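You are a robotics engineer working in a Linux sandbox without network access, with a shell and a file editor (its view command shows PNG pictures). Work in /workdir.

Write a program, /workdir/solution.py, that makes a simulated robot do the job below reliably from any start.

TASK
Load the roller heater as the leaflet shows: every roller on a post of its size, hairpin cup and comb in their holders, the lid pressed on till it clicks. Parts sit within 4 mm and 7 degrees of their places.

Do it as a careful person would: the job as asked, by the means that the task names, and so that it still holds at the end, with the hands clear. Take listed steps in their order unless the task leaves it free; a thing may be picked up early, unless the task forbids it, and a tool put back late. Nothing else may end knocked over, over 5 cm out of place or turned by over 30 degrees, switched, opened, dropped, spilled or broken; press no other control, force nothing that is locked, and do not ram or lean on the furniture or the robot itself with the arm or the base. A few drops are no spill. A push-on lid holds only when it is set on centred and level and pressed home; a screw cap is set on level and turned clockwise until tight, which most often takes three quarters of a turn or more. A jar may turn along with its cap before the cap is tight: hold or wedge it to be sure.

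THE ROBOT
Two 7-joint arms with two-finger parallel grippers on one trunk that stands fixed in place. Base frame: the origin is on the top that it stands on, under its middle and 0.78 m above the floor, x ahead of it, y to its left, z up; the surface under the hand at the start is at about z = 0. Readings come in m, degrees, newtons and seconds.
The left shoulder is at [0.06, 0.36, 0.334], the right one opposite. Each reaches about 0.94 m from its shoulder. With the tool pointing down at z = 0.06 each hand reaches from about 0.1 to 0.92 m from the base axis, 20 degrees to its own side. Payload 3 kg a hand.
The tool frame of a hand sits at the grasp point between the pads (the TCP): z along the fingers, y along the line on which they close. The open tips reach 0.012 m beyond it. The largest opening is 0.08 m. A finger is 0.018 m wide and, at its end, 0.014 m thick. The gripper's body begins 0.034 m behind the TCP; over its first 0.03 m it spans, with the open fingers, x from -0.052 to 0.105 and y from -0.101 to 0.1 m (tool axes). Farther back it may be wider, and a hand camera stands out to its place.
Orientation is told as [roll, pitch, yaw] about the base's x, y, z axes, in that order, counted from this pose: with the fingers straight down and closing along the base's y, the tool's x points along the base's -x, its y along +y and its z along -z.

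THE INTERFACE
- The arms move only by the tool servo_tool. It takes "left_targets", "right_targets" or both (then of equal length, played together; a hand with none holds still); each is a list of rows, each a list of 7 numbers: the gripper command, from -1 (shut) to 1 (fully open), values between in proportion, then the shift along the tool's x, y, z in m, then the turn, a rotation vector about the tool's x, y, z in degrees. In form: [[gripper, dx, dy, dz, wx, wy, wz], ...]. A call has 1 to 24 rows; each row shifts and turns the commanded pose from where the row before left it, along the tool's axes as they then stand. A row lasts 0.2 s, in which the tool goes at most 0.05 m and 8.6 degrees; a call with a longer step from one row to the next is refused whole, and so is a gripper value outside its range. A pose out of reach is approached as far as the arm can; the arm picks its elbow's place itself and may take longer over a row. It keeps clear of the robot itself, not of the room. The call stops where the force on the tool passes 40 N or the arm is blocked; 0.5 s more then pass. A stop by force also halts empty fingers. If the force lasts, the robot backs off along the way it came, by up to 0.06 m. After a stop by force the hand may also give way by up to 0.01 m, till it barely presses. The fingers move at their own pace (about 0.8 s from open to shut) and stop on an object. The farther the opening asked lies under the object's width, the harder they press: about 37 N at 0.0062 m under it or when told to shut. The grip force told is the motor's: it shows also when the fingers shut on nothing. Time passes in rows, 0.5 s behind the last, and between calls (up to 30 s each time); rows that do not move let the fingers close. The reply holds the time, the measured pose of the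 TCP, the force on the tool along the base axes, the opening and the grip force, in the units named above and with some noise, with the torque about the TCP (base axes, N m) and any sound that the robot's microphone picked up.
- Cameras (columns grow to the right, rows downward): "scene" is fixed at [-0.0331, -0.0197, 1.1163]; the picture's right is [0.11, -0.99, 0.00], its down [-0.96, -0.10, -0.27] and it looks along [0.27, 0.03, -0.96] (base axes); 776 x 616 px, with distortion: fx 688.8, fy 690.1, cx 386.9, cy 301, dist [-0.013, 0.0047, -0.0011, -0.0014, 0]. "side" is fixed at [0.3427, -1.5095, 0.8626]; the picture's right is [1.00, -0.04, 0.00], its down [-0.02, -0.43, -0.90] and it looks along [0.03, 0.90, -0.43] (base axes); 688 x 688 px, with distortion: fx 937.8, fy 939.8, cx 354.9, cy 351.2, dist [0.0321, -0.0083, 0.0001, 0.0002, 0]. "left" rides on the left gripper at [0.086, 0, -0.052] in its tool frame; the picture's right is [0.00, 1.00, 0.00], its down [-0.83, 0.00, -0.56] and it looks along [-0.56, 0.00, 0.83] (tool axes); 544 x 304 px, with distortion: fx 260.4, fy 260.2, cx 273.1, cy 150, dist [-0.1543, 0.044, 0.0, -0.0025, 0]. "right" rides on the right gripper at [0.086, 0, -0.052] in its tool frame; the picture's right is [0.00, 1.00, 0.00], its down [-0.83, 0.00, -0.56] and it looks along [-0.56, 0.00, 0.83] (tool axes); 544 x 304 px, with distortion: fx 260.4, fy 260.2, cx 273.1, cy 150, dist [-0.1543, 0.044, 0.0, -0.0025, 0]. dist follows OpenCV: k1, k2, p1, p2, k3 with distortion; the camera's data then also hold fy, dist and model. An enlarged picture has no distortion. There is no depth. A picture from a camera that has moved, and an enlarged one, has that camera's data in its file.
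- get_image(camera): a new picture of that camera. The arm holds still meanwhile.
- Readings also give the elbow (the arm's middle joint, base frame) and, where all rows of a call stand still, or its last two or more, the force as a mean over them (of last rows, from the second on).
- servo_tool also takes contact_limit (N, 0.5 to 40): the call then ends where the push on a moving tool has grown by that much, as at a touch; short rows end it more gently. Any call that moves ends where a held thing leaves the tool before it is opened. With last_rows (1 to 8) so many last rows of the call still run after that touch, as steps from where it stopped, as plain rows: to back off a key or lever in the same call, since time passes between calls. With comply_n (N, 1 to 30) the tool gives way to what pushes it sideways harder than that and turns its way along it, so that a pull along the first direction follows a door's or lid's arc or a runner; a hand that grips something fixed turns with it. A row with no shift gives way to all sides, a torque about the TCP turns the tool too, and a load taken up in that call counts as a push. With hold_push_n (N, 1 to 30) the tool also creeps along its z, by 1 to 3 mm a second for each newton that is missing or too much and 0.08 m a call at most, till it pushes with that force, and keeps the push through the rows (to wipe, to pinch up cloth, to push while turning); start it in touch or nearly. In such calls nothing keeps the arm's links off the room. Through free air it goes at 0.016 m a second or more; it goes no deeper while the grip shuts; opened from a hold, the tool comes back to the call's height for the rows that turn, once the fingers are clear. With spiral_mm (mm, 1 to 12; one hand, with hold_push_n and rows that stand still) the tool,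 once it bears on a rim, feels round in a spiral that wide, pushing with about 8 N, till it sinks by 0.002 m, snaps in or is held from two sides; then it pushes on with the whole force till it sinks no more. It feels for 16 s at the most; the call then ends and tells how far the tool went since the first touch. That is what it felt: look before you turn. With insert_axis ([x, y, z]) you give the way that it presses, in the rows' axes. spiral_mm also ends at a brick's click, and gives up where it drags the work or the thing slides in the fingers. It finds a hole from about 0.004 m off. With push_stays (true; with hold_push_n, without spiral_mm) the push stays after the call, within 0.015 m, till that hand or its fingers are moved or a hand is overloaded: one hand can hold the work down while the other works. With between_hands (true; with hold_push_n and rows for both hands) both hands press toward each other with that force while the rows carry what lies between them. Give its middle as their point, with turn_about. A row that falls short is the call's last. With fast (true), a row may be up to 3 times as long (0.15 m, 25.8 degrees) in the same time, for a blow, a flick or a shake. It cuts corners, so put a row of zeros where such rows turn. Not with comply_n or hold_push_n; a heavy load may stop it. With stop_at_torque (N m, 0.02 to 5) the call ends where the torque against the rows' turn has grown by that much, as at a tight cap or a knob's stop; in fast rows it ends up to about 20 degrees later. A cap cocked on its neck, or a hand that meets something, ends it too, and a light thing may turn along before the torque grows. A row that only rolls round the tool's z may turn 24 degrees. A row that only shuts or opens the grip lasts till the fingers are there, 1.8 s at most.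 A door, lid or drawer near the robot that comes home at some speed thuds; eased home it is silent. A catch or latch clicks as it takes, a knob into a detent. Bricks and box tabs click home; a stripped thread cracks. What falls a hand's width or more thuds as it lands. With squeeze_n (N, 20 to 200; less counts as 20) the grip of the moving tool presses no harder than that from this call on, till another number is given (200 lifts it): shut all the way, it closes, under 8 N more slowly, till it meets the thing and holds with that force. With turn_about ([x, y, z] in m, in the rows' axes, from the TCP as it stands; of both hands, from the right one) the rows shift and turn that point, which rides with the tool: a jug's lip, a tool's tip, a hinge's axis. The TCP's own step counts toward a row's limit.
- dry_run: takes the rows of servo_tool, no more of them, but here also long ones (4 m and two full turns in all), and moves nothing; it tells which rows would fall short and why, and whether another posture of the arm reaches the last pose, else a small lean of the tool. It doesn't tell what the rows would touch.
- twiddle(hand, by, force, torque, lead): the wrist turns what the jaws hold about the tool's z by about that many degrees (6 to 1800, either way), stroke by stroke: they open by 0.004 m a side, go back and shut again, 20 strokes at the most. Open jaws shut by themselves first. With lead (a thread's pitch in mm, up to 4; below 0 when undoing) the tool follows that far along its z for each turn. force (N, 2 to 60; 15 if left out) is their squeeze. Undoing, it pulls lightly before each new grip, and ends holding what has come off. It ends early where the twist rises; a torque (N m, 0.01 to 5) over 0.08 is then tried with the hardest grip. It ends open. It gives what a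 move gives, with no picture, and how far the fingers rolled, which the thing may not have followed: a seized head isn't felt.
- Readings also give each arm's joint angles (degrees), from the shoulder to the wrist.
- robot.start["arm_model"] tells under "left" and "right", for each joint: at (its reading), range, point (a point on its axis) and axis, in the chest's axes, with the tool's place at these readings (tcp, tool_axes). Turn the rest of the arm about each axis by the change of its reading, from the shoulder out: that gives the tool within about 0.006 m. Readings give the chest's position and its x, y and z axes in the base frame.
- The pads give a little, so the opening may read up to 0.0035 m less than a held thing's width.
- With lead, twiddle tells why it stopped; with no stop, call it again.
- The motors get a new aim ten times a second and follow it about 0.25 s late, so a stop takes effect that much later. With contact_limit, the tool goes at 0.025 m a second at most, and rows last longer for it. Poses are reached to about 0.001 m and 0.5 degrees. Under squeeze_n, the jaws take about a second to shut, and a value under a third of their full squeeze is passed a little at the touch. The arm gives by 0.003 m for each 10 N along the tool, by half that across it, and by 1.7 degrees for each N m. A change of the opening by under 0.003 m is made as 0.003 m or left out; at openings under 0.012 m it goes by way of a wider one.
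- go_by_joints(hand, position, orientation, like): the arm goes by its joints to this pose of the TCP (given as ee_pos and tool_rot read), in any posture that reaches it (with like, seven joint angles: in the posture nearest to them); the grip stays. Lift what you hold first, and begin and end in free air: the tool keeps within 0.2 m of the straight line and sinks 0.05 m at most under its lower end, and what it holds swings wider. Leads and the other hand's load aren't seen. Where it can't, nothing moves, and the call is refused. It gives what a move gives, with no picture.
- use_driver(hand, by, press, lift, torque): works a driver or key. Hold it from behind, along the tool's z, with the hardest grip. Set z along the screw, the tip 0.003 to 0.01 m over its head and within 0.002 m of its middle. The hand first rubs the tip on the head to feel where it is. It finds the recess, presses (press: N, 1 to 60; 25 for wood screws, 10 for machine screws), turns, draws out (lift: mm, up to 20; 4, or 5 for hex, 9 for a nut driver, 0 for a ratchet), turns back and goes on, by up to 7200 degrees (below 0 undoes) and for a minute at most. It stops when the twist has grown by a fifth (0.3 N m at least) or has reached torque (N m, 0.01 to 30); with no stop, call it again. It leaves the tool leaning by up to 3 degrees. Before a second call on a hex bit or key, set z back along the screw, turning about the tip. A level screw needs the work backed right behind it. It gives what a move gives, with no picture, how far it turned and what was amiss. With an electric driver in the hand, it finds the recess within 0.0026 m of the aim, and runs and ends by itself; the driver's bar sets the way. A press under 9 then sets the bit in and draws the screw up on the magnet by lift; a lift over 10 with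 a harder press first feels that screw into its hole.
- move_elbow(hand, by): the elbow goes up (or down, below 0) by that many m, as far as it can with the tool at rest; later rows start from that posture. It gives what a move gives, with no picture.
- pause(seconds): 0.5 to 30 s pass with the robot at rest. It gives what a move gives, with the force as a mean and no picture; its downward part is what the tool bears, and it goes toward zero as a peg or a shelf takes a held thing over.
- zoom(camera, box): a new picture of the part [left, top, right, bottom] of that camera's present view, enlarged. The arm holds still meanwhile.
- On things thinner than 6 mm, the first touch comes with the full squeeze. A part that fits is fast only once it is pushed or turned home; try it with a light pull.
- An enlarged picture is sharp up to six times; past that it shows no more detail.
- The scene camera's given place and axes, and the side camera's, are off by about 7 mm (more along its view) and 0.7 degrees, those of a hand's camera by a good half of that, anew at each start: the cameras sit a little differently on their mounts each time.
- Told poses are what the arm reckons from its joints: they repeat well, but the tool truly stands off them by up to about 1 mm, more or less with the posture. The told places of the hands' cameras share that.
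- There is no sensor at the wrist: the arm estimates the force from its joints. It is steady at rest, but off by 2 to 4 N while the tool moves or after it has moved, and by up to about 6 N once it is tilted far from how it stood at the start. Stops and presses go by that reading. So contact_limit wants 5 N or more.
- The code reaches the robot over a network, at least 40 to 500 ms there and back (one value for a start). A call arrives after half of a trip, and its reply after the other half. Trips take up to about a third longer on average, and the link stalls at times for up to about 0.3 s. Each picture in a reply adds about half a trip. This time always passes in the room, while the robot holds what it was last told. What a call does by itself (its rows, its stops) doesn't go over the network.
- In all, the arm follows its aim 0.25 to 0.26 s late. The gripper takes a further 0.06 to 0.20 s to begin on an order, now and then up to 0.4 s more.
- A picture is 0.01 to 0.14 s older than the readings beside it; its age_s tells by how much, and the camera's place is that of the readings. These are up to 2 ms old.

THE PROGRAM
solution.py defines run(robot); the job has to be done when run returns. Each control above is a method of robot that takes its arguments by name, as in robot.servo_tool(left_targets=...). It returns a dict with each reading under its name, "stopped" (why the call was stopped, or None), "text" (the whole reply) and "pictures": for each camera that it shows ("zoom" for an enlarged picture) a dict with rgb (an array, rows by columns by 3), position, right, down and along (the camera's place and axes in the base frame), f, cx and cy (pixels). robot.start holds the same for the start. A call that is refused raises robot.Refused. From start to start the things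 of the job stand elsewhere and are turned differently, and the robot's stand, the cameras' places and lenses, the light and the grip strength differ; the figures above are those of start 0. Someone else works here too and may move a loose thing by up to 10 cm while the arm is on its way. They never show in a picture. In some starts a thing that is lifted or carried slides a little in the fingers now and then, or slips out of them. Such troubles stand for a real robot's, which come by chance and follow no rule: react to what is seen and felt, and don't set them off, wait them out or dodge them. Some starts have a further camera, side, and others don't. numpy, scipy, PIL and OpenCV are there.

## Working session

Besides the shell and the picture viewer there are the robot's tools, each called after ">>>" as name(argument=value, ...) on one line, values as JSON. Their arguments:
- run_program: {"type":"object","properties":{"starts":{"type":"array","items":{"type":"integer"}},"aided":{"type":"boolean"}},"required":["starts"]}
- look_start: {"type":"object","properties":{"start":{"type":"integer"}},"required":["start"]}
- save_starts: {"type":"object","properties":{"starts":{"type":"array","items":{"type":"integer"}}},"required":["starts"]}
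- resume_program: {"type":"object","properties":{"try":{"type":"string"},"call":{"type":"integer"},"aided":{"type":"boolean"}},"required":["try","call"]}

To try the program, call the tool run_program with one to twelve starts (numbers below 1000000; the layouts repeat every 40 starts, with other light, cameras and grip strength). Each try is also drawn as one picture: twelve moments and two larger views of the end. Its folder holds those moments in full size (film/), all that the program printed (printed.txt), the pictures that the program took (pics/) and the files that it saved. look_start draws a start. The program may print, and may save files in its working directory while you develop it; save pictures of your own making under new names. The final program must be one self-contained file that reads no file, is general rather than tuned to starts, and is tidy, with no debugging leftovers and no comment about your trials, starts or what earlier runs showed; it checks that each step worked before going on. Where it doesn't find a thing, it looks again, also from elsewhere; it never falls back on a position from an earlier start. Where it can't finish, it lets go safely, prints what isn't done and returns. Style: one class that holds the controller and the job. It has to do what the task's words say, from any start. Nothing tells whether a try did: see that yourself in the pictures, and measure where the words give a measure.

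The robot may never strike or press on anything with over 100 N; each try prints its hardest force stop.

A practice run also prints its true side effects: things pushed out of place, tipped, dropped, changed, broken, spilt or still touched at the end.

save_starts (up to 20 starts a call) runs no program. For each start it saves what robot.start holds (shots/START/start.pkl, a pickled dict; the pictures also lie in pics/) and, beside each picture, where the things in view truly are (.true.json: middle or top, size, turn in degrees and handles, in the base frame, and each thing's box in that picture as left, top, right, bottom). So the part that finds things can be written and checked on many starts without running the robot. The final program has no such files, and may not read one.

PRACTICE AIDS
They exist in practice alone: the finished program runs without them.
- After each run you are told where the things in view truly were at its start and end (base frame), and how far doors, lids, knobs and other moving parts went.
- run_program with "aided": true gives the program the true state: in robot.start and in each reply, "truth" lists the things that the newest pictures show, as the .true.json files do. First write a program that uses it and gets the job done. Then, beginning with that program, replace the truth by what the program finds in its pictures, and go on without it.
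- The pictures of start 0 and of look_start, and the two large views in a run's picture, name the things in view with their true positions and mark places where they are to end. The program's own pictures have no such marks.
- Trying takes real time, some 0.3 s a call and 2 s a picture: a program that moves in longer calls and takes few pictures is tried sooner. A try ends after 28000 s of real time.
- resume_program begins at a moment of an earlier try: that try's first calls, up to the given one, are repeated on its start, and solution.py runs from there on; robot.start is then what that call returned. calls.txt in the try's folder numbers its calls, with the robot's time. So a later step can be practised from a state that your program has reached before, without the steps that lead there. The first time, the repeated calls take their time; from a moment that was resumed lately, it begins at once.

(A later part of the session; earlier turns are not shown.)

View /workdir/tmp/m0.png

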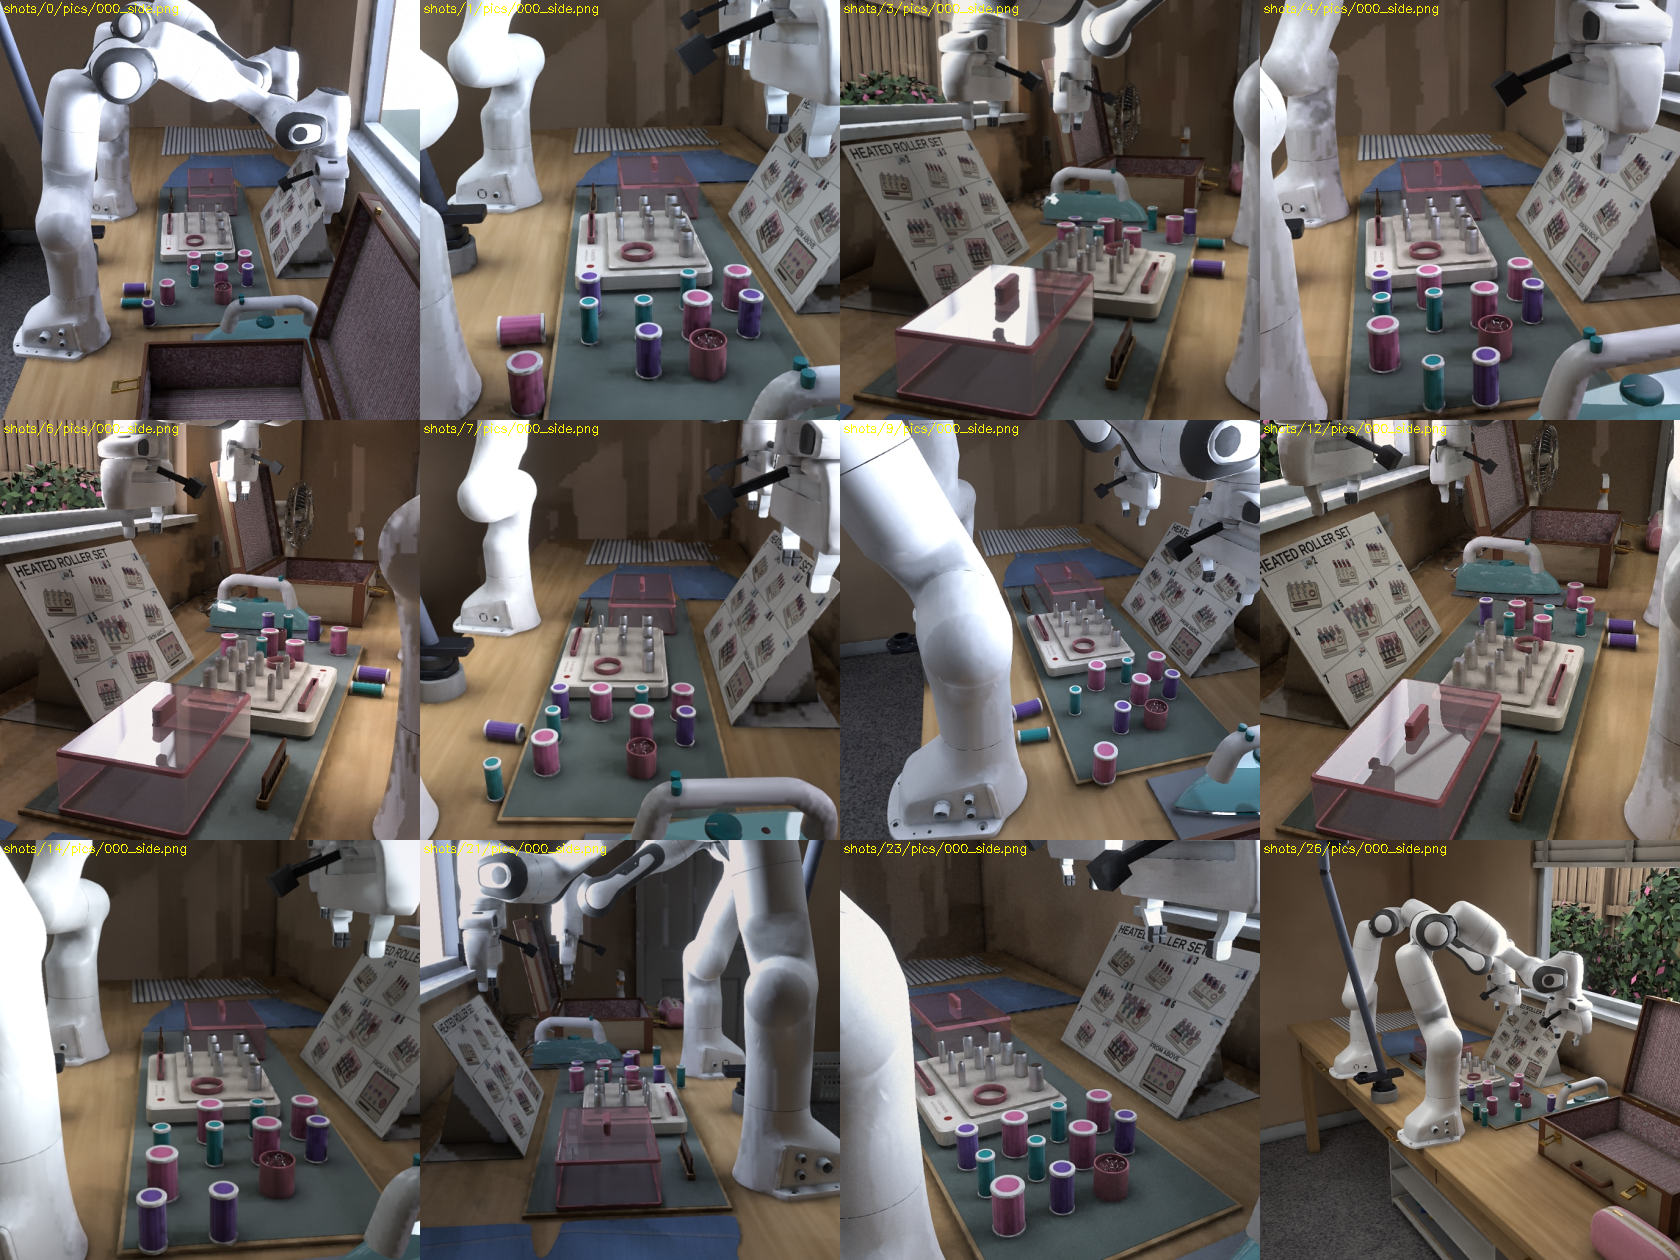

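```bash
cd /workdir && ls . src tmp runs && wc -l src/* tmp/*.py && cat src/a_head.py
```

```text
.:
pics
runs
shots
solution.py
src
start0
tmp

runs:
003_start4
004_start4
005_start0
006_start7
007_start7
008_start7
009_start7
010_start32
010_start7
011_start23

src:
a_head.py
c_motion.py
e_job.py

tmp:
base.py
cam.py
dev.py
e1.py
e2.py
e3.py
g1.py
k1.py
k2.py
k3.py
kin.py
m0.png
m1.png
m2.png
mont.py
o0.txt
o1.txt
show.py
t1.py
t2.py
t3.py
t4.py
x1.py
x2.py
x3.py
xdev.py
  274 src/a_head.py
  229 src/c_motion.py
  111 src/e_job.py
   44 tmp/base.py
   21 tmp/cam.py
   14 tmp/dev.py
   22 tmp/e1.py
   29 tmp/e2.py
   32 tmp/e3.py
   27 tmp/g1.py
   25 tmp/k1.py
   27 tmp/k2.py
   47 tmp/k3.py
   78 tmp/kin.py
   17 tmp/mont.py
    8 tmp/show.py
   15 tmp/t1.py
   13 tmp/t2.py
   26 tmp/t3.py
   32 tmp/t4.py
   84 tmp/x1.py
   45 tmp/x2.py
   32 tmp/x3.py
   58 tmp/xdev.py
 1310 total
"""Load the roller heater: rollers on their posts, cup and comb in their holders, lid pressed on."""
from itertools import product
from types import SimpleNamespace

import cv2
import numpy as np
from scipy.spatial.distance import cdist
from scipy.spatial.transform import Rotation

HANDS = ("right", "left")
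OTHER = {"right": "left", "left": "right"}
X, Y, Z = np.eye(3)
DOWN = np.diag([-1.0, 1.0, -1.0])
PARKS = np.radians([[heading, -25, 0, 115, 0, 90, -35] for heading in (-35, -80, -125, 0)])
PARK = PARKS[0]
READY = np.radians([20, -15, 0, 140, 0, 50, -10])
EFFORT = np.array([0.3, 0.3, 0.7, 0.1, 0.9, 0.2, 0.3])
MAST = np.array([(0, 0, 0.03, 0.055), (0.055, 0, 0.1, 0.03), (0, 0, 0.1, 0.035)]
                + [(0.03 - 0.3 * z, 0, z, 0.03) for z in np.arange(0.14, 0.7, 0.04)])

# Sizes in m. A thing's frame sits in the middle of its body, with z toward its top.
HALF = {
    "large": np.array([0.020, 0.020, 0.031]),
    "medium": np.array([0.016, 0.016, 0.031]),
    "small": np.array([0.0125, 0.0125, 0.031]),
    "cup": np.array([0.0225, 0.0225, 0.023]),
    "comb": np.array([0.0025, 0.060, 0.020]),
    "lid": np.array([0.083, 0.131, 0.0425]),
}
ROLLERS = ("large", "medium", "small")
HANDLE = np.array([0.007, 0.030, 0.010])
CARRY_HEIGHT = 0.128
MAT, MAT_TOP = np.array([0.161, 0.440]), 0.009

# The heater's frame sits in the middle of its foot, with x toward the large posts.
BASE = np.array([0.110, 0.140, 0.034])
DECK_AT, DECK = np.array([0.022, 0.0]), np.array([0.0785, 0.1265, 0.041])
POST_TOP, RING_TOP, SLOT_TOP = 0.085, 0.053, 0.048
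POST_RADIUS = {"large": 0.012, "medium": 0.009, "small": 0.0063}
SEATS = {
    "large": [(0.072, y, 0.041) for y in (0.093, 0.031, -0.031, -0.093)],
    "medium": [(0.018, y, 0.041) for y in (0.093, 0.036, -0.021)],
    "small": [(-0.033, y, 0.041) for y in (0.093, 0.036, -0.021)],
    "cup": [(-0.008, -0.086, 0.041)],
    "comb": [(-0.085, 0.045, 0.034)],
    "lid": [(0.022, 0.0, 0.034)],
}


class Setback(Exception):
    """A step did not go as planned; the job looks again and starts that step anew."""


# ---------------------------------------------------------------- geometry

def turn(axis, angle):
    """Rotation matrices about a unit axis, for one angle or an array of them."""
    k = np.cross(np.eye(3), axis)
    angle = np.asarray(angle, float)[..., None, None]
    return np.eye(3) + np.sin(angle) * k + (1 - np.cos(angle)) * (k @ k)


def apply(rot, vec):
    return (rot @ vec[..., None])[..., 0]


def back(rot):
    return rot.swapaxes(-1, -2)


def dot(a, b):
    return (a * b).sum(-1)


def unit(vec):
    return vec / (np.linalg.norm(vec, axis=-1, keepdims=True) + 1e-12)


def pose(place, rot=np.eye(3)):
    out = np.eye(4)
    out[:3, :3], out[:3, 3] = rot, place
    return out


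def spun(degrees, axis=Z):
    return pose(np.zeros(3), turn(axis, np.radians(degrees)))


def moved(frame, shift):
    return pose(shift) @ frame


def place_points(frame, points):
    return np.asarray(points) @ back(frame[..., :3, :3]) + frame[..., None, :3, 3]


def rotvec(rot):
    return Rotation.from_matrix(rot).as_rotvec()


def apart(a, b):
    """Distance in m and angle in degrees between two frames."""
    return np.linalg.norm(a[:3, 3] - b[:3, 3]), np.degrees(np.linalg.norm(rotvec(a[:3, :3].T @ b[:3, :3])))


def between(a, b, part):
    rot = a[:3, :3] @ Rotation.from_rotvec(part * rotvec(a[:3, :3].T @ b[:3, :3])).as_matrix()
    return pose(a[:3, 3] + part * (b[:3, 3] - a[:3, 3]), rot)


def along_axis(place, axis):
    """A frame with z along the axis and y level."""
    side = unit(np.cross(Z, axis)) if abs(axis[2]) < 0.999 else Y
    side = unit(side - axis * (side @ axis))
    return pose(place, np.column_stack([np.cross(side, axis), side, axis]))


def gap(centres, radii, solids):
    """Least distance from each set of spheres to the solids (frame, half sizes, whether round)."""
    least = np.full(centres.shape[:-2], 1.0)
    for frame, half, is_round in solids:
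        d = np.abs((centres - frame[:3, 3]) @ frame[:3, :3])
        if is_round:
            d[..., 0], d[..., 1] = np.hypot(d[..., 0], d[..., 1]), -1.0
        d -= half
        out = np.maximum(d, 0)
        least = np.minimum(least, (np.sqrt(dot(out, out)) + np.minimum(d.max(-1), 0) - radii).min(-1))
    return least


def sphere_gap(centres, radii, others, other_radii):
    d = cdist(centres.reshape(-1, 3), others) - other_radii
    return (d.min(1).reshape(centres.shape[:-1]) - radii).min(-1)


def hand_spheres(opening):
    """The gripper with its camera and fingers as spheres (x, y, z, radius) in the tool's frame."""
    body = [(x, y, -0.045, 0.010) for x in (-0.01, 0.01) for y in np.linspace(-0.091, 0.091, 14)]
    body += [(0, y, -0.076, 0.028) for y in np.linspace(-0.074, 0.074, 8)]
    body += [(-0.041, y, z, 0.012) for y in (-0.008, 0.008) for z in (-0.057, -0.073)]
    body += [(0.087, 0, -0.053, 0.019), (0.065, 0, -0.07, 0.01), (0.045, 0, -0.082, 0.01), (0, -0.062, -0.122, 0.026)]
    finger = ((0.007, 0.006), (0.008, -0.002), (0.012, -0.010), (0.018, -0.019), (0.021, -0.028))
    body += [(x, side * (opening / 2 + y), z, 0.0065) for x in (-0.004, 0.004) for side in (-1, 1) for y, z in finger]
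    return np.array(body)


def thing_spheres(kind):
    half = HALF[kind]
    radius = min(half.min(), 0.02)
    steps = [np.linspace(radius - h, h - radius, int(np.ceil((h - radius) / max(radius, 0.005))) + 1) for h in half]
    return np.array([(*at, radius) for at in product(*steps)])


def thing_solids(kind, frame):
    solids = [(frame, HALF[kind], kind not in ("comb", "lid"))]
    if kind == "lid":
        solids.append((frame @ pose(Z * (HALF[kind][2] + HANDLE[2])), HANDLE, False))
    return solids


def block(frame, at, half_x, half_y, top, is_round=False):
    """A solid that rises from the frame's plane."""
    return frame @ pose([at[0], at[1], top / 2]), np.array([half_x, half_y, top / 2]), is_round


# ---------------------------------------------------------------- the arms

def make_arm(start, hand):
    """Joint axes of an arm in the base frame, and spheres that cover its links."""
    model, chest, origin = start["arm_model"][hand], np.array(start["chest axes"]), np.array(start["chest position"])
    arm = SimpleNamespace(q0=np.radians(model["at"]), limits=np.radians(model["range"]),
                          points=np.array(model["point"]) @ chest + origin, axes=unit(np.array(model["axis"]) @ chest))
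    arm.tool = pose(np.array(model["tcp"]) @ chest + origin,
                    Rotation.from_matrix((np.array(model["tool_axes"]) @ chest).T).as_matrix())
    shoulder, _, upper, elbow, wrist, _, flange = arm.points
    a2, a4, a6, ahead = arm.axes[1], arm.axes[3], arm.axes[5], arm.tool[:3, 2]
    fore = arm.axes[4] * np.sign(arm.axes[4] @ (wrist - elbow))
    flange = flange + ahead * (ahead @ (wrist - flange))
    foot = shoulder * [1, 1, 0]
    rods = [(0, foot + 0.04 * Z - 0.085 * X, foot + 0.04 * Z - 0.01 * X, 0.085), (0, foot + 0.1 * Z, shoulder, 0.06),
            (1, shoulder - 0.07 * a2, shoulder + 0.07 * a2, 0.06), (2, shoulder, upper, 0.06),
            (3, elbow - 0.06 * a4, elbow + 0.06 * a4, 0.06), (4, wrist - 0.384 * fore, wrist - 0.22 * fore, 0.06),
            (5, wrist - 0.22 * fore - 0.03 * a6, wrist - 0.08 * fore - 0.085 * a6, 0.04),
            (5, wrist - 0.08 * a6, wrist, 0.05), (6, wrist, flange, 0.048),
            (6, flange - 0.04 * ahead, flange + 0.08 * ahead, 0.045)]
    balls = [(link, a + t * (b - a), radius) for link, a, b, radius in rods
             for t in np.linspace(0, 1, int(np.ceil(np.linalg.norm(b - a) / 0.045)) + 1)]
    arm.link, arm.centres, arm.radii = (np.array(column) for column in zip(*balls))
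    return arm


def link_frames(arm, q):
    frames = [np.broadcast_to(np.eye(4), q.shape[:-1] + (4, 4))]
    for i in range(7):
        step = frames[0].copy()
        step[..., :3, :3] = turn(arm.axes[i], q[..., i] - arm.q0[i])
        step[..., :3, 3] = arm.points[i] - step[..., :3, :3] @ arm.points[i]
        frames.append(frames[-1] @ step)
    return np.stack(frames, -3)


def tool_pose(arm, q):
    return link_frames(arm, q)[..., 7, :, :] @ arm.tool


def follow(arm, q, goal):
    """The postures passed when the tool goes straight to the goal with the least joint motion."""
    begin = tool_pose(arm, q)
    distance, angle = apart(begin, goal)
    path = [q]
    for part in np.linspace(0, 1, int(max(distance / 0.02, angle / 6)) + 2)[1:]:
        aim = between(begin, goal, part)
        for _ in range(3):
            frames = link_frames(arm, q)
            now = frames[7] @ arm.tool
            axes = apply(frames[:7, :3, :3], arm.axes)
            levers = now[:3, 3] - apply(frames[:7, :3, :3], arm.points) - frames[:7, :3, 3]
            jacobian = np.hstack([np.cross(axes, levers), axes]).T
            error = np.r_[aim[:3, 3] - now[:3, 3], rotvec(aim[:3, :3] @ now[:3, :3].T)]
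            q = q + jacobian.T @ np.linalg.solve(jacobian @ jacobian.T + 1e-5 * np.eye(6), error)
        if limit_room(arm, q) < 0.03 or np.abs(q - path[-1]).max() > 0.5:
            return None
        path.append(q)


def limit_room(arm, q):
    return np.minimum(q - arm.limits[:, 0], arm.limits[:, 1] - q).min(-1)


def swing(axis, a, b):
    """The angle about the axis that takes a toward b."""
    a, b = (v - axis * dot(v, axis)[..., None] for v in (a, b))
    return np.arctan2(dot(axis, np.cross(a, b)), dot(a, b))


def two_swings(outer, inner, a, b, sign):
    """The angles about two crossing axes that take a to b; not a number where there are none."""
    k, normal = outer @ inner, np.cross(outer, inner)
    alpha = (k * dot(inner, a) - dot(outer, b)) / (k * k - 1)
    beta = (k * dot(outer, b) - dot(inner, a)) / (k * k - 1)
    rest = (dot(a, a) - alpha ** 2 - beta ** 2 - 2 * alpha * beta * k) / (normal @ normal)
    gamma = sign * np.sqrt(np.where(rest >= 0, rest, np.nan))
    middle = alpha[..., None] * outer + beta[..., None] * inner + gamma[..., None] * normal
    return swing(outer, middle, b), swing(inner, a, middle)


def postures(arm, goal):
    """All postures that put the tool at the goal, sampled along the last joint."""
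    shoulder, _, _, elbow, wrist, _, flange = arm.points
    d7 = np.linspace(arm.limits[6, 0] + 0.12, arm.limits[6, 1] - 0.12, 64) - arm.q0[6]
    rot, undo = goal[:3, :3] @ arm.tool[:3, :3].T, turn(arm.axes[6], -d7)
    wrist_rot = rot @ undo
    reach = shoulder - goal[:3, 3] - (undo @ (wrist - flange) + flange - arm.tool[:3, 3]) @ rot.T
    fore, upper = wrist - elbow, shoulder - elbow
    cosine = (fore @ fore + upper @ upper - dot(reach, reach)) / (2 * np.linalg.norm(fore) * np.linalg.norm(upper))
    bend = swing(arm.axes[3], fore, upper)
    d4 = bend - np.sign(bend) * np.arccos(np.where(np.abs(cosine) <= 1, cosine, np.nan))
    elbow_rot = turn(arm.axes[3], d4)
    found = []
    for wrist_sign, shoulder_sign in product((1, -1), repeat=2):
        d5, d6 = two_swings(arm.axes[4], arm.axes[5], apply(back(wrist_rot), reach), back(elbow_rot) @ upper - fore,
                            wrist_sign)
        whole = wrist_rot @ back(elbow_rot @ turn(arm.axes[4], d5) @ turn(arm.axes[5], d6))
        d1, d2 = two_swings(arm.axes[0], arm.axes[1], np.tile(arm.axes[2], (len(d7), 1)), whole @ arm.axes[2],
                            shoulder_sign)
        rest = back(turn(arm.axes[0], d1) @ turn(arm.axes[1], d2)) @ whole
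        found.append(np.column_stack([d1, d2, swing(arm.axes[2], arm.axes[1], rest @ arm.axes[1]), d4, d5, d6, d7]))
    middle = arm.limits.mean(1)
    q = (np.vstack(found) + arm.q0 - middle + np.pi) % (2 * np.pi) - np.pi + middle
    q = q[np.isfinite(q).all(1)]
    return q[limit_room(arm, q) > 0.05]
```

```bash
cd /workdir && cat src/c_motion.py src/e_job.py
```

```text
class RollerLoader:
    """Finds the heater and its parts, plans clear arm motions and loads the parts one by one."""

    def __init__(self, robot):
        self.robot = robot
        self.state = dict(robot.start)
        self.arms = {hand: make_arm(robot.start, hand) for hand in HANDS}
        self.opening = {hand: 0.08 for hand in HANDS}
        self.aim = {hand: self.tool(hand) for hand in HANDS}
        self.load = {hand: None for hand in HANDS}
        self.heater = None
        self.mat = None
        self.things = []
        self.random = np.random.default_rng(0)

    # ------------------------------------------------------------ readings and plain moves

    def joints(self, hand):
        return np.radians(self.state[hand + "_joint angles"])

    def tool(self, hand):
        rot = Rotation.from_euler("xyz", self.state[hand + "_tool_rot"], degrees=True).as_matrix()
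        return pose(self.state[hand + "_ee_pos"], rot @ DOWN)

    def width(self, hand):
        return self.state[hand + "_gripper_width"]

    def call(self, control, **arguments):
        try:
            reply = getattr(self.robot, control)(**arguments)
        except self.robot.Refused as refusal:
            raise Setback(f"{control} was refused: {refusal}") from None
        self.state.update(reply)
        return reply

    def rows(self, hand, goals, step):
        """Rows that take the tool straight to each of the goals in turn."""
        grip = float(np.clip(self.opening[hand] / 0.04 - 1, -1, 1))
        rows, now = [], self.aim[hand]
        for goal in goals:
            distance, angle = apart(now, goal)
            begin, count = now, int(max(distance / step, angle / 6)) + 1
            for i in range(count):
                aim = between(begin, goal, (i + 1) / count)
                change = np.linalg.inv(now) @ aim
                rows.append([grip, *change[:3, 3].tolist(), *np.degrees(rotvec(change[:3, :3])).tolist()])
                now = aim
        return rows

    def servo(self, hand, goal, step=0.025, **options):
        """Moves the tool straight to the goal; tells why it stopped, or None."""
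        rows, stopped = self.rows(hand, [goal], step), None
        while rows and not stopped:
            stopped = self.call("servo_tool", **{hand + "_targets": rows[:24]}, **options)["stopped"]
            rows = rows[24:]
        arrived = not stopped and apart(self.tool(hand), goal)[0] < 0.004
        self.aim[hand] = goal if arrived else self.tool(hand)
        return stopped

    def move(self, hand, goal, step=0.025, **options):
        """A straight move that has to arrive."""
        stopped = self.servo(hand, goal, step, **options)
        distance, angle = apart(self.tool(hand), goal)
        if stopped or distance > 0.004 or angle > 2.5:
            raise Setback(f"the {hand} hand ended {distance * 1000:.0f} mm from its goal ({stopped})")

    def grip(self, hand, opening, **options):
        if abs(opening - self.opening[hand]) > 1e-4:
            self.opening[hand] = opening
            self.servo(hand, self.aim[hand], **options)

    def reachable(self, hand, goals):
        return "fall short" not in self.call("dry_run", **{hand + "_targets": self.rows(hand, goals, 0.04)[:24]})["text"]

    # ------------------------------------------------------------ clearance

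    def solids(self, without=(), tall=True):
        """Everything that stands in the room, but for the given things and what the hands hold."""
        held = [load.thing for load in self.load.values() if load]
        solids = [block(self.heater, (0, 0), *BASE), block(self.heater, DECK_AT, *DECK),
                  block(self.heater, SEATS["cup"][0], 0.028, 0.028, RING_TOP, True),
                  block(self.heater, SEATS["comb"][0], 0.007, 0.064, SLOT_TOP)]
        for kind, radius in POST_RADIUS.items():
            solids += [block(self.heater, seat, radius, radius, POST_TOP, True) for seat in SEATS[kind]]
        for thing in self.things:
            if not any(thing is other for other in [*without, *held]):
                solids += thing_solids(thing.kind, thing.frame)
        if tall:
            # The leaflet leans back behind the mat, and the iron stands beside it.
            sheet = self.mat @ pose([0.185, 0, -MAT_TOP]) @ spun(15, Y) @ pose([0.05, 0, 0.13])
            solids += [(sheet, np.array([0.05, 0.5, 0.145]), False), block(self.mat, (0.11, -0.6), 0.15, 0.135, 0.08),
                       block(self.mat, (0.13, -0.6), 0.13, 0.1, 0.155), block(self.mat, (0.1, -0.8), 0.25, 0.18, 0.2)]
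        return solids

    def floor(self):
        """The table and the mat, a little sunk so that fingers may come close to them."""
        return [(pose([0, 0, -1.008]), np.array([3.0, 3.0, 1.0]), False),
                (self.mat @ pose([0, 0, -0.058]), np.array([MAT[0], MAT[1], 0.05]), False)]

    def body(self, hand, q, opening, load=None):
        """Spheres over the arm, the hand and its load: centres, radii and the links they ride on."""
        arm = self.arms[hand]
        frames = link_frames(arm, q)
        balls = hand_spheres(opening)
        if load:
            extra = thing_spheres(load.thing.kind)
            balls = np.vstack([balls, np.column_stack([place_points(load.grip, extra[:, :3]), extra[:, 3]])])
        links = frames[..., arm.link, :, :]
        centres = np.concatenate([apply(links[..., :3, :3], arm.centres) + links[..., :3, 3],
                                  place_points(frames[..., 7, :, :] @ arm.tool, balls[:, :3])], -2)
        return centres, np.r_[arm.radii, balls[:, 3]], np.r_[arm.link, np.full(len(balls), 7)]

    def clearance(self, hand, q, solids, load=None, opening=None, mates=None, bare=False):
        """For each posture of the other arm and each of this one, the least gap to the room and to the robot.

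        With bare, the hand's own gap to the room is left to the caller."""
        other = OTHER[hand]
        centres, radii, link = self.body(hand, q, self.opening[hand] if opening is None else opening, load)
        outer, end, upper = link >= 3, link >= 6, (link == 1) | (link == 2)
        exposed = outer & (link < 7) if bare else outer
        own = np.linalg.norm(centres[:, end, None] - centres[:, None, upper], axis=-1) - radii[end, None] - radii[upper]
        least = np.min([gap(centres[:, exposed], radii[exposed], solids), own.min((1, 2)) - 0.01,
                        sphere_gap(centres[:, outer], radii[outer], MAST[:, :3], MAST[:, 3] + 0.01),
                        sphere_gap(centres[:, end], radii[end], centres[0, link == 0], radii[link == 0] + 0.01)], 0)
        gaps = []
        for mate in [self.joints(other)] if mates is None else mates:
            others, sizes, links = self.body(other, mate, 0.04)
            sizes = sizes + np.select([links == 0, links < 7], [0.015, 0.025], -0.005)
            gaps.append(np.minimum(least, sphere_gap(centres[:, outer], radii[outer], others, sizes)))
        return np.array(gaps)

    def hand_gap(self, tools, opening, solids):
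        balls = hand_spheres(opening)
        centres = place_points(tools, balls[:, :3])
        return np.minimum(gap(centres, balls[:, 3], solids), sphere_gap(centres, balls[:, 3], MAST[:, :3], MAST[:, 3]))

    def approach(self, hand, goal, above, solids, mates=PARKS):
        """The best posture from which the tool goes straight from above to the goal, with one for the other arm."""
        arm = self.arms[hand]
        q = postures(arm, goal)
        if not len(q):
            return None
        effort = np.abs(q - READY) @ EFFORT + 4 * np.maximum(0, 0.25 - limit_room(arm, q))
        keep = np.argsort(effort)[:40]
        q, effort = q[keep], effort[keep]
        room = self.clearance(hand, q, solids, None, 0.04, mates, True).max(0)
        cost, best = effort + 50 * np.maximum(0, 0.03 - room), None
        for i in [i for i in np.argsort(cost) if room[i] > 0][:9:2]:
            if best and best.cost < cost[i] + 0.3:
                break
            path = follow(arm, q[i], above)
            if path is None:
                continue
            rooms = self.clearance(hand, path, solids, None, 0.04, mates, True).min(1)
            costs = effort[i] + 50 * np.maximum(0, 0.03 - rooms) + 0.3 * (np.arange(len(mates)) > 0) + 99 * (rooms <= 0)
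            k = costs.argmin()
            if rooms[k] > 0 and (not best or costs[k] < best.cost):
                best = SimpleNamespace(hand=hand, goal=goal, above=above, q=path[-1], low=q[i], mate=mates[k],
                                       cost=costs[k], room=rooms[k])
        return best

    # ------------------------------------------------------------ moves through free air

    def route(self, hand, goal):
        """Postures by which the arm gets to the goal posture without touching anything."""
        arm, load, begin = self.arms[hand], self.load[hand], self.joints(hand)
        solids = self.solids() + self.floor()
        need = min(0.02, self.clearance(hand, np.array([begin, goal]), solids, load).min() - 0.003)

        def lifted(q, height):
            path = follow(arm, q, moved(tool_pose(arm, q), height * Z))
            return q if path is None else path[-1]

        def clear(stops):
            legs = [np.linspace(a, b, int(np.abs(b - a).max() / 0.05) + 2) for a, b in zip([begin] + stops, stops)]
            return all(self.clearance(hand, leg, solids, load).min() >= need and upright(leg) for leg in legs)

        def upright(leg):
            if not load or load.thing.kind in ROLLERS:
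                return True
            return (tool_pose(arm, leg) @ load.grip)[:, 2, 2].min() > np.cos(np.radians(25))

        def choices():
            yield [goal]
            for height in (0.03, 0.06, 0.12):
                yield [lifted((begin + goal) / 2, height), goal]
            for height in (0.05, 0.12):
                yield [lifted(begin, height), lifted(goal, height), goal]
            yield [READY, goal]
            first, last = lifted(begin, 0.1), lifted(goal, 0.1)
            yield [first, READY, last, goal]
            for _ in range(80):
                via = (first + last + READY) / 3 + self.random.normal(0, 0.45, 7)
                yield [first, np.clip(via, arm.limits[:, 0] + 0.1, arm.limits[:, 1] - 0.1), last, goal]

        for stops in choices():
            if clear(stops):
                return stops
        raise Setback(f"no clear way for the {hand} arm")

    def travel(self, hand, goal):
        """Takes the arm to a posture, in legs short enough for the robot to go straight by its joints."""
        arm = self.arms[hand]
        if np.abs(goal - self.joints(hand)).max() < 0.03:
            return
        stops = self.route(hand, goal)
        while stops:
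            begin, end = self.joints(hand), stops[0]
            trace = tool_pose(arm, np.linspace(begin, end, 15))[:, :3, 3]
            bulge = np.linalg.norm(trace - np.linspace(trace[0], trace[-1], 15), axis=1).max()
            if bulge > 0.17 or trace[:, 2].min() < min(trace[0, 2], trace[-1, 2]) - 0.04:
                stops.insert(0, (begin + end) / 2)
                continue
            aim = tool_pose(arm, stops.pop(0))
            angles = Rotation.from_matrix(aim[:3, :3] @ DOWN).as_euler("xyz", degrees=True)
            reply = self.call("go_by_joints", hand=hand, position=aim[:3, 3].tolist(), orientation=angles.tolist(),
                              like=np.degrees(end).tolist())
            self.aim[hand] = aim
            if reply["stopped"] or apart(self.tool(hand), aim)[0] > 0.01:
                self.aim[hand] = self.tool(hand)
                raise Setback(f"the {hand} arm was stopped on its way ({reply['stopped']})")
            self.check_load(hand)

    def check_load(self, hand):
        load = self.load[hand]
        if load and self.width(hand) < load.width - max(0.0025, 0.3 * load.width):
            self.load[hand] = None
            raise Setback(f"the {load.thing.kind} part slipped out of the {hand} hand")

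    # ------------------------------------------------------------ planning grasps

    @staticmethod
    def span(kind):
        """The width of a thing where it is gripped."""
        return 2 * (HANDLE[0] if kind == "lid" else HALF[kind][0])

    @staticmethod
    def lying(thing):
        return thing.frame[2, 2] < 0.7

    def top_grasps(self, kind):
        """Tool poses in a standing thing's frame, each with its cost."""
        if kind == "lid":
            height, spins, leans = HALF[kind][2] + 0.0145, (90, 270), (0, 15, -15)
        elif kind == "comb":
            height, spins, leans = HALF[kind][2] - 0.003, (90, 270), (0, 12, -12, 24, -24)
        else:
            height, spins, leans = HALF[kind][2] - 0.011, range(0, 360, 15), (0, 12, -12, 24, -24)
        return [(pose(height * Z) @ spun(spin) @ pose((0, 0, 0), DOWN) @ spun(lean, Y), abs(lean) / 15)
                for spin in spins for lean in leans]

    def side_grasps(self, thing):
        """Tool poses across a lying roller, near its open end, in the roller's frame."""
        up = unit(thing.frame[2, :3] * [1, 1, 0])
        level = pose((0, 0, 0), np.column_stack([Z, np.cross(-up, Z), -up]))
        lift = max(0.001, 0.0165 - HALF[thing.kind][0])
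        return [(pose(-offset * Z + lift * up) @ spun(roll) @ level @ spun(lean, Y) @ spun(flip),
                 abs(lean) / 40 + abs(roll) / 12 + (offset < 0.015))
                for offset in (0.016, 0.008) for roll in (0, 12, -12) for flip in (0, 180) for lean in range(-45, 46, 9)]

    def options(self, hands, tools, costs, opening, without, heights, least_gap=0.002):
        """Ways to bring a hand down to one of the tool poses, the best first."""
        tools, costs = np.array(tools), np.array(costs, float)
        for tall in (True, False):
            solids = self.solids(without, tall) + self.floor()
            room = np.min([self.hand_gap(moved(tools, lift * Z), opening, solids) for lift in (0, 0.01, 0.025, 0.05)], 0)
            ranked = costs + 250 * np.maximum(0, 0.012 - room)
            order = [i for i in np.argsort(ranked, kind="stable") if room[i] > least_gap]
            for first in range(0, len(order), 24):
                found = []
                for i, hand in product(order[first:first + 24], hands):
                    plans = (self.approach(hand, tools[i], moved(tools[i], height * Z), solids) for height in heights)
                    plan = next(filter(None, plans), None)
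                    if plan:
                        plan.index, plan.cost, plan.gap = i, plan.cost + ranked[i], room[i]
                        found.append(plan)
                yield from sorted(found, key=lambda plan: plan.cost)

    def picks(self, thing, grasps, hands=HANDS):
        """Ways to take the thing with one of the grasps."""
        if not grasps:
            return
        opening = self.span(thing.kind) + 0.016
        tools = [thing.frame @ grasp for grasp, _ in grasps]
        for plan in self.options(hands, tools, [cost for _, cost in grasps], opening, [thing], (0.11, 0.075)):
            plan.grasp, plan.opening = grasps[plan.index][0], opening
            yield plan

    def placings(self, hand, thing, grasp, frames, height, costs=None, least_gap=0.002):
        """Ways to bring the thing, held with that grasp, to one of the frames."""
        costs = np.zeros(len(frames)) if costs is None else costs
        tools = [frame @ grasp for frame in frames]
        for plan in self.options([hand], tools, costs, self.span(thing.kind) + 0.006, [thing], (height,), least_gap):
            plan.frame = frames[plan.index]
            yield plan

    def seat_frame(self, kind, index):
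        return self.heater @ pose(np.add(SEATS[kind][index], HALF[kind][2] * Z))

    def free_seats(self, kind):
        taken = {thing.seat for thing in self.things if thing.kind == kind}
        return [index for index in range(len(SEATS[kind])) if index not in taken]

    def seatings(self, hand, thing, grasp):
        """Ways to bring the held thing to a free seat of its kind."""
        kind = thing.kind
        seat = self.free_seats(kind)[0]
        spins = (0, 180) if kind in ("comb", "lid") else range(0, 360, 15)
        frames = [moved(self.seat_frame(kind, seat), 0.006 * Z) @ spun(spin) for spin in spins]
        for plan in self.placings(hand, thing, grasp, frames, CARRY_HEIGHT - frames[0][2, 3] + HALF[kind][2], least_gap=0):
            plan.seat, plan.spin = seat, spins[plan.index]
            yield plan

    def takeovers(self, kind, grasp):
        """Top grasps for the second hand that stay clear of a first hand with this side grasp."""
        first = hand_spheres(self.span(kind))
        second = hand_spheres(self.span(kind) + 0.016)
        tops = np.array([pose((HALF[kind][2] - 0.011) * Z) @ spun(spin) @ pose((0, 0, 0), DOWN) for spin in range(0, 360, 30)])
        room = sphere_gap(place_points(tops, second[:, :3]), second[:, 3], place_points(grasp, first[:, :3]), first[:, 3])
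        return [(top, 200 * max(0, 0.016 - free)) for top, free in zip(tops, room) if free > 0.005]

    def meetings(self, giver, kind, grasp):
        """Postures for both arms in which the giver offers the roller's top to the other hand, the best first."""
        taker, solids, offers, found = OTHER[giver], self.solids() + self.floor(), [], []
        toward = 1 if taker == "right" else -1
        half_angle = 45 - np.degrees(np.arcsin(-grasp[2, 2])) / 2
        for backward, tilt, height in product((0, 20, 40), (-15, 0, 15), (0.19, 0.235)):
            frame = pose([self.mat[0, 3] + 0.02, 0, height]) @ spun(-backward, Y) @ spun(toward * (half_angle + tilt), X)
            frame = frame @ spun(np.degrees(swing(Z, grasp[:3, 2], -toward * Y)))
            if self.hand_gap(frame @ grasp, 0.04, solids) > 0.02:
                offer = self.approach(giver, frame @ grasp, frame @ grasp @ pose(-0.06 * Z), solids, [PARK])
                if offer:
                    offers.append((offer.cost + abs(tilt) / 30 + 10 * height, offer, frame))
        tops = sorted(self.takeovers(kind, grasp), key=lambda top: top[1])[:8]
        for (cost, offer, frame), (top, squeeze) in product(sorted(offers, key=lambda entry: entry[0])[:6], tops):
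            take = self.approach(taker, frame @ top, frame @ top @ pose(-0.07 * Z), solids, [offer.low])
            if take and self.hand_gap(take.goal, 0.04, solids) > 0.02:
                found.append(SimpleNamespace(offer=offer, take=take, top=top, cost=cost + take.cost + squeeze))
        return sorted(found, key=lambda meeting: meeting.cost)
```

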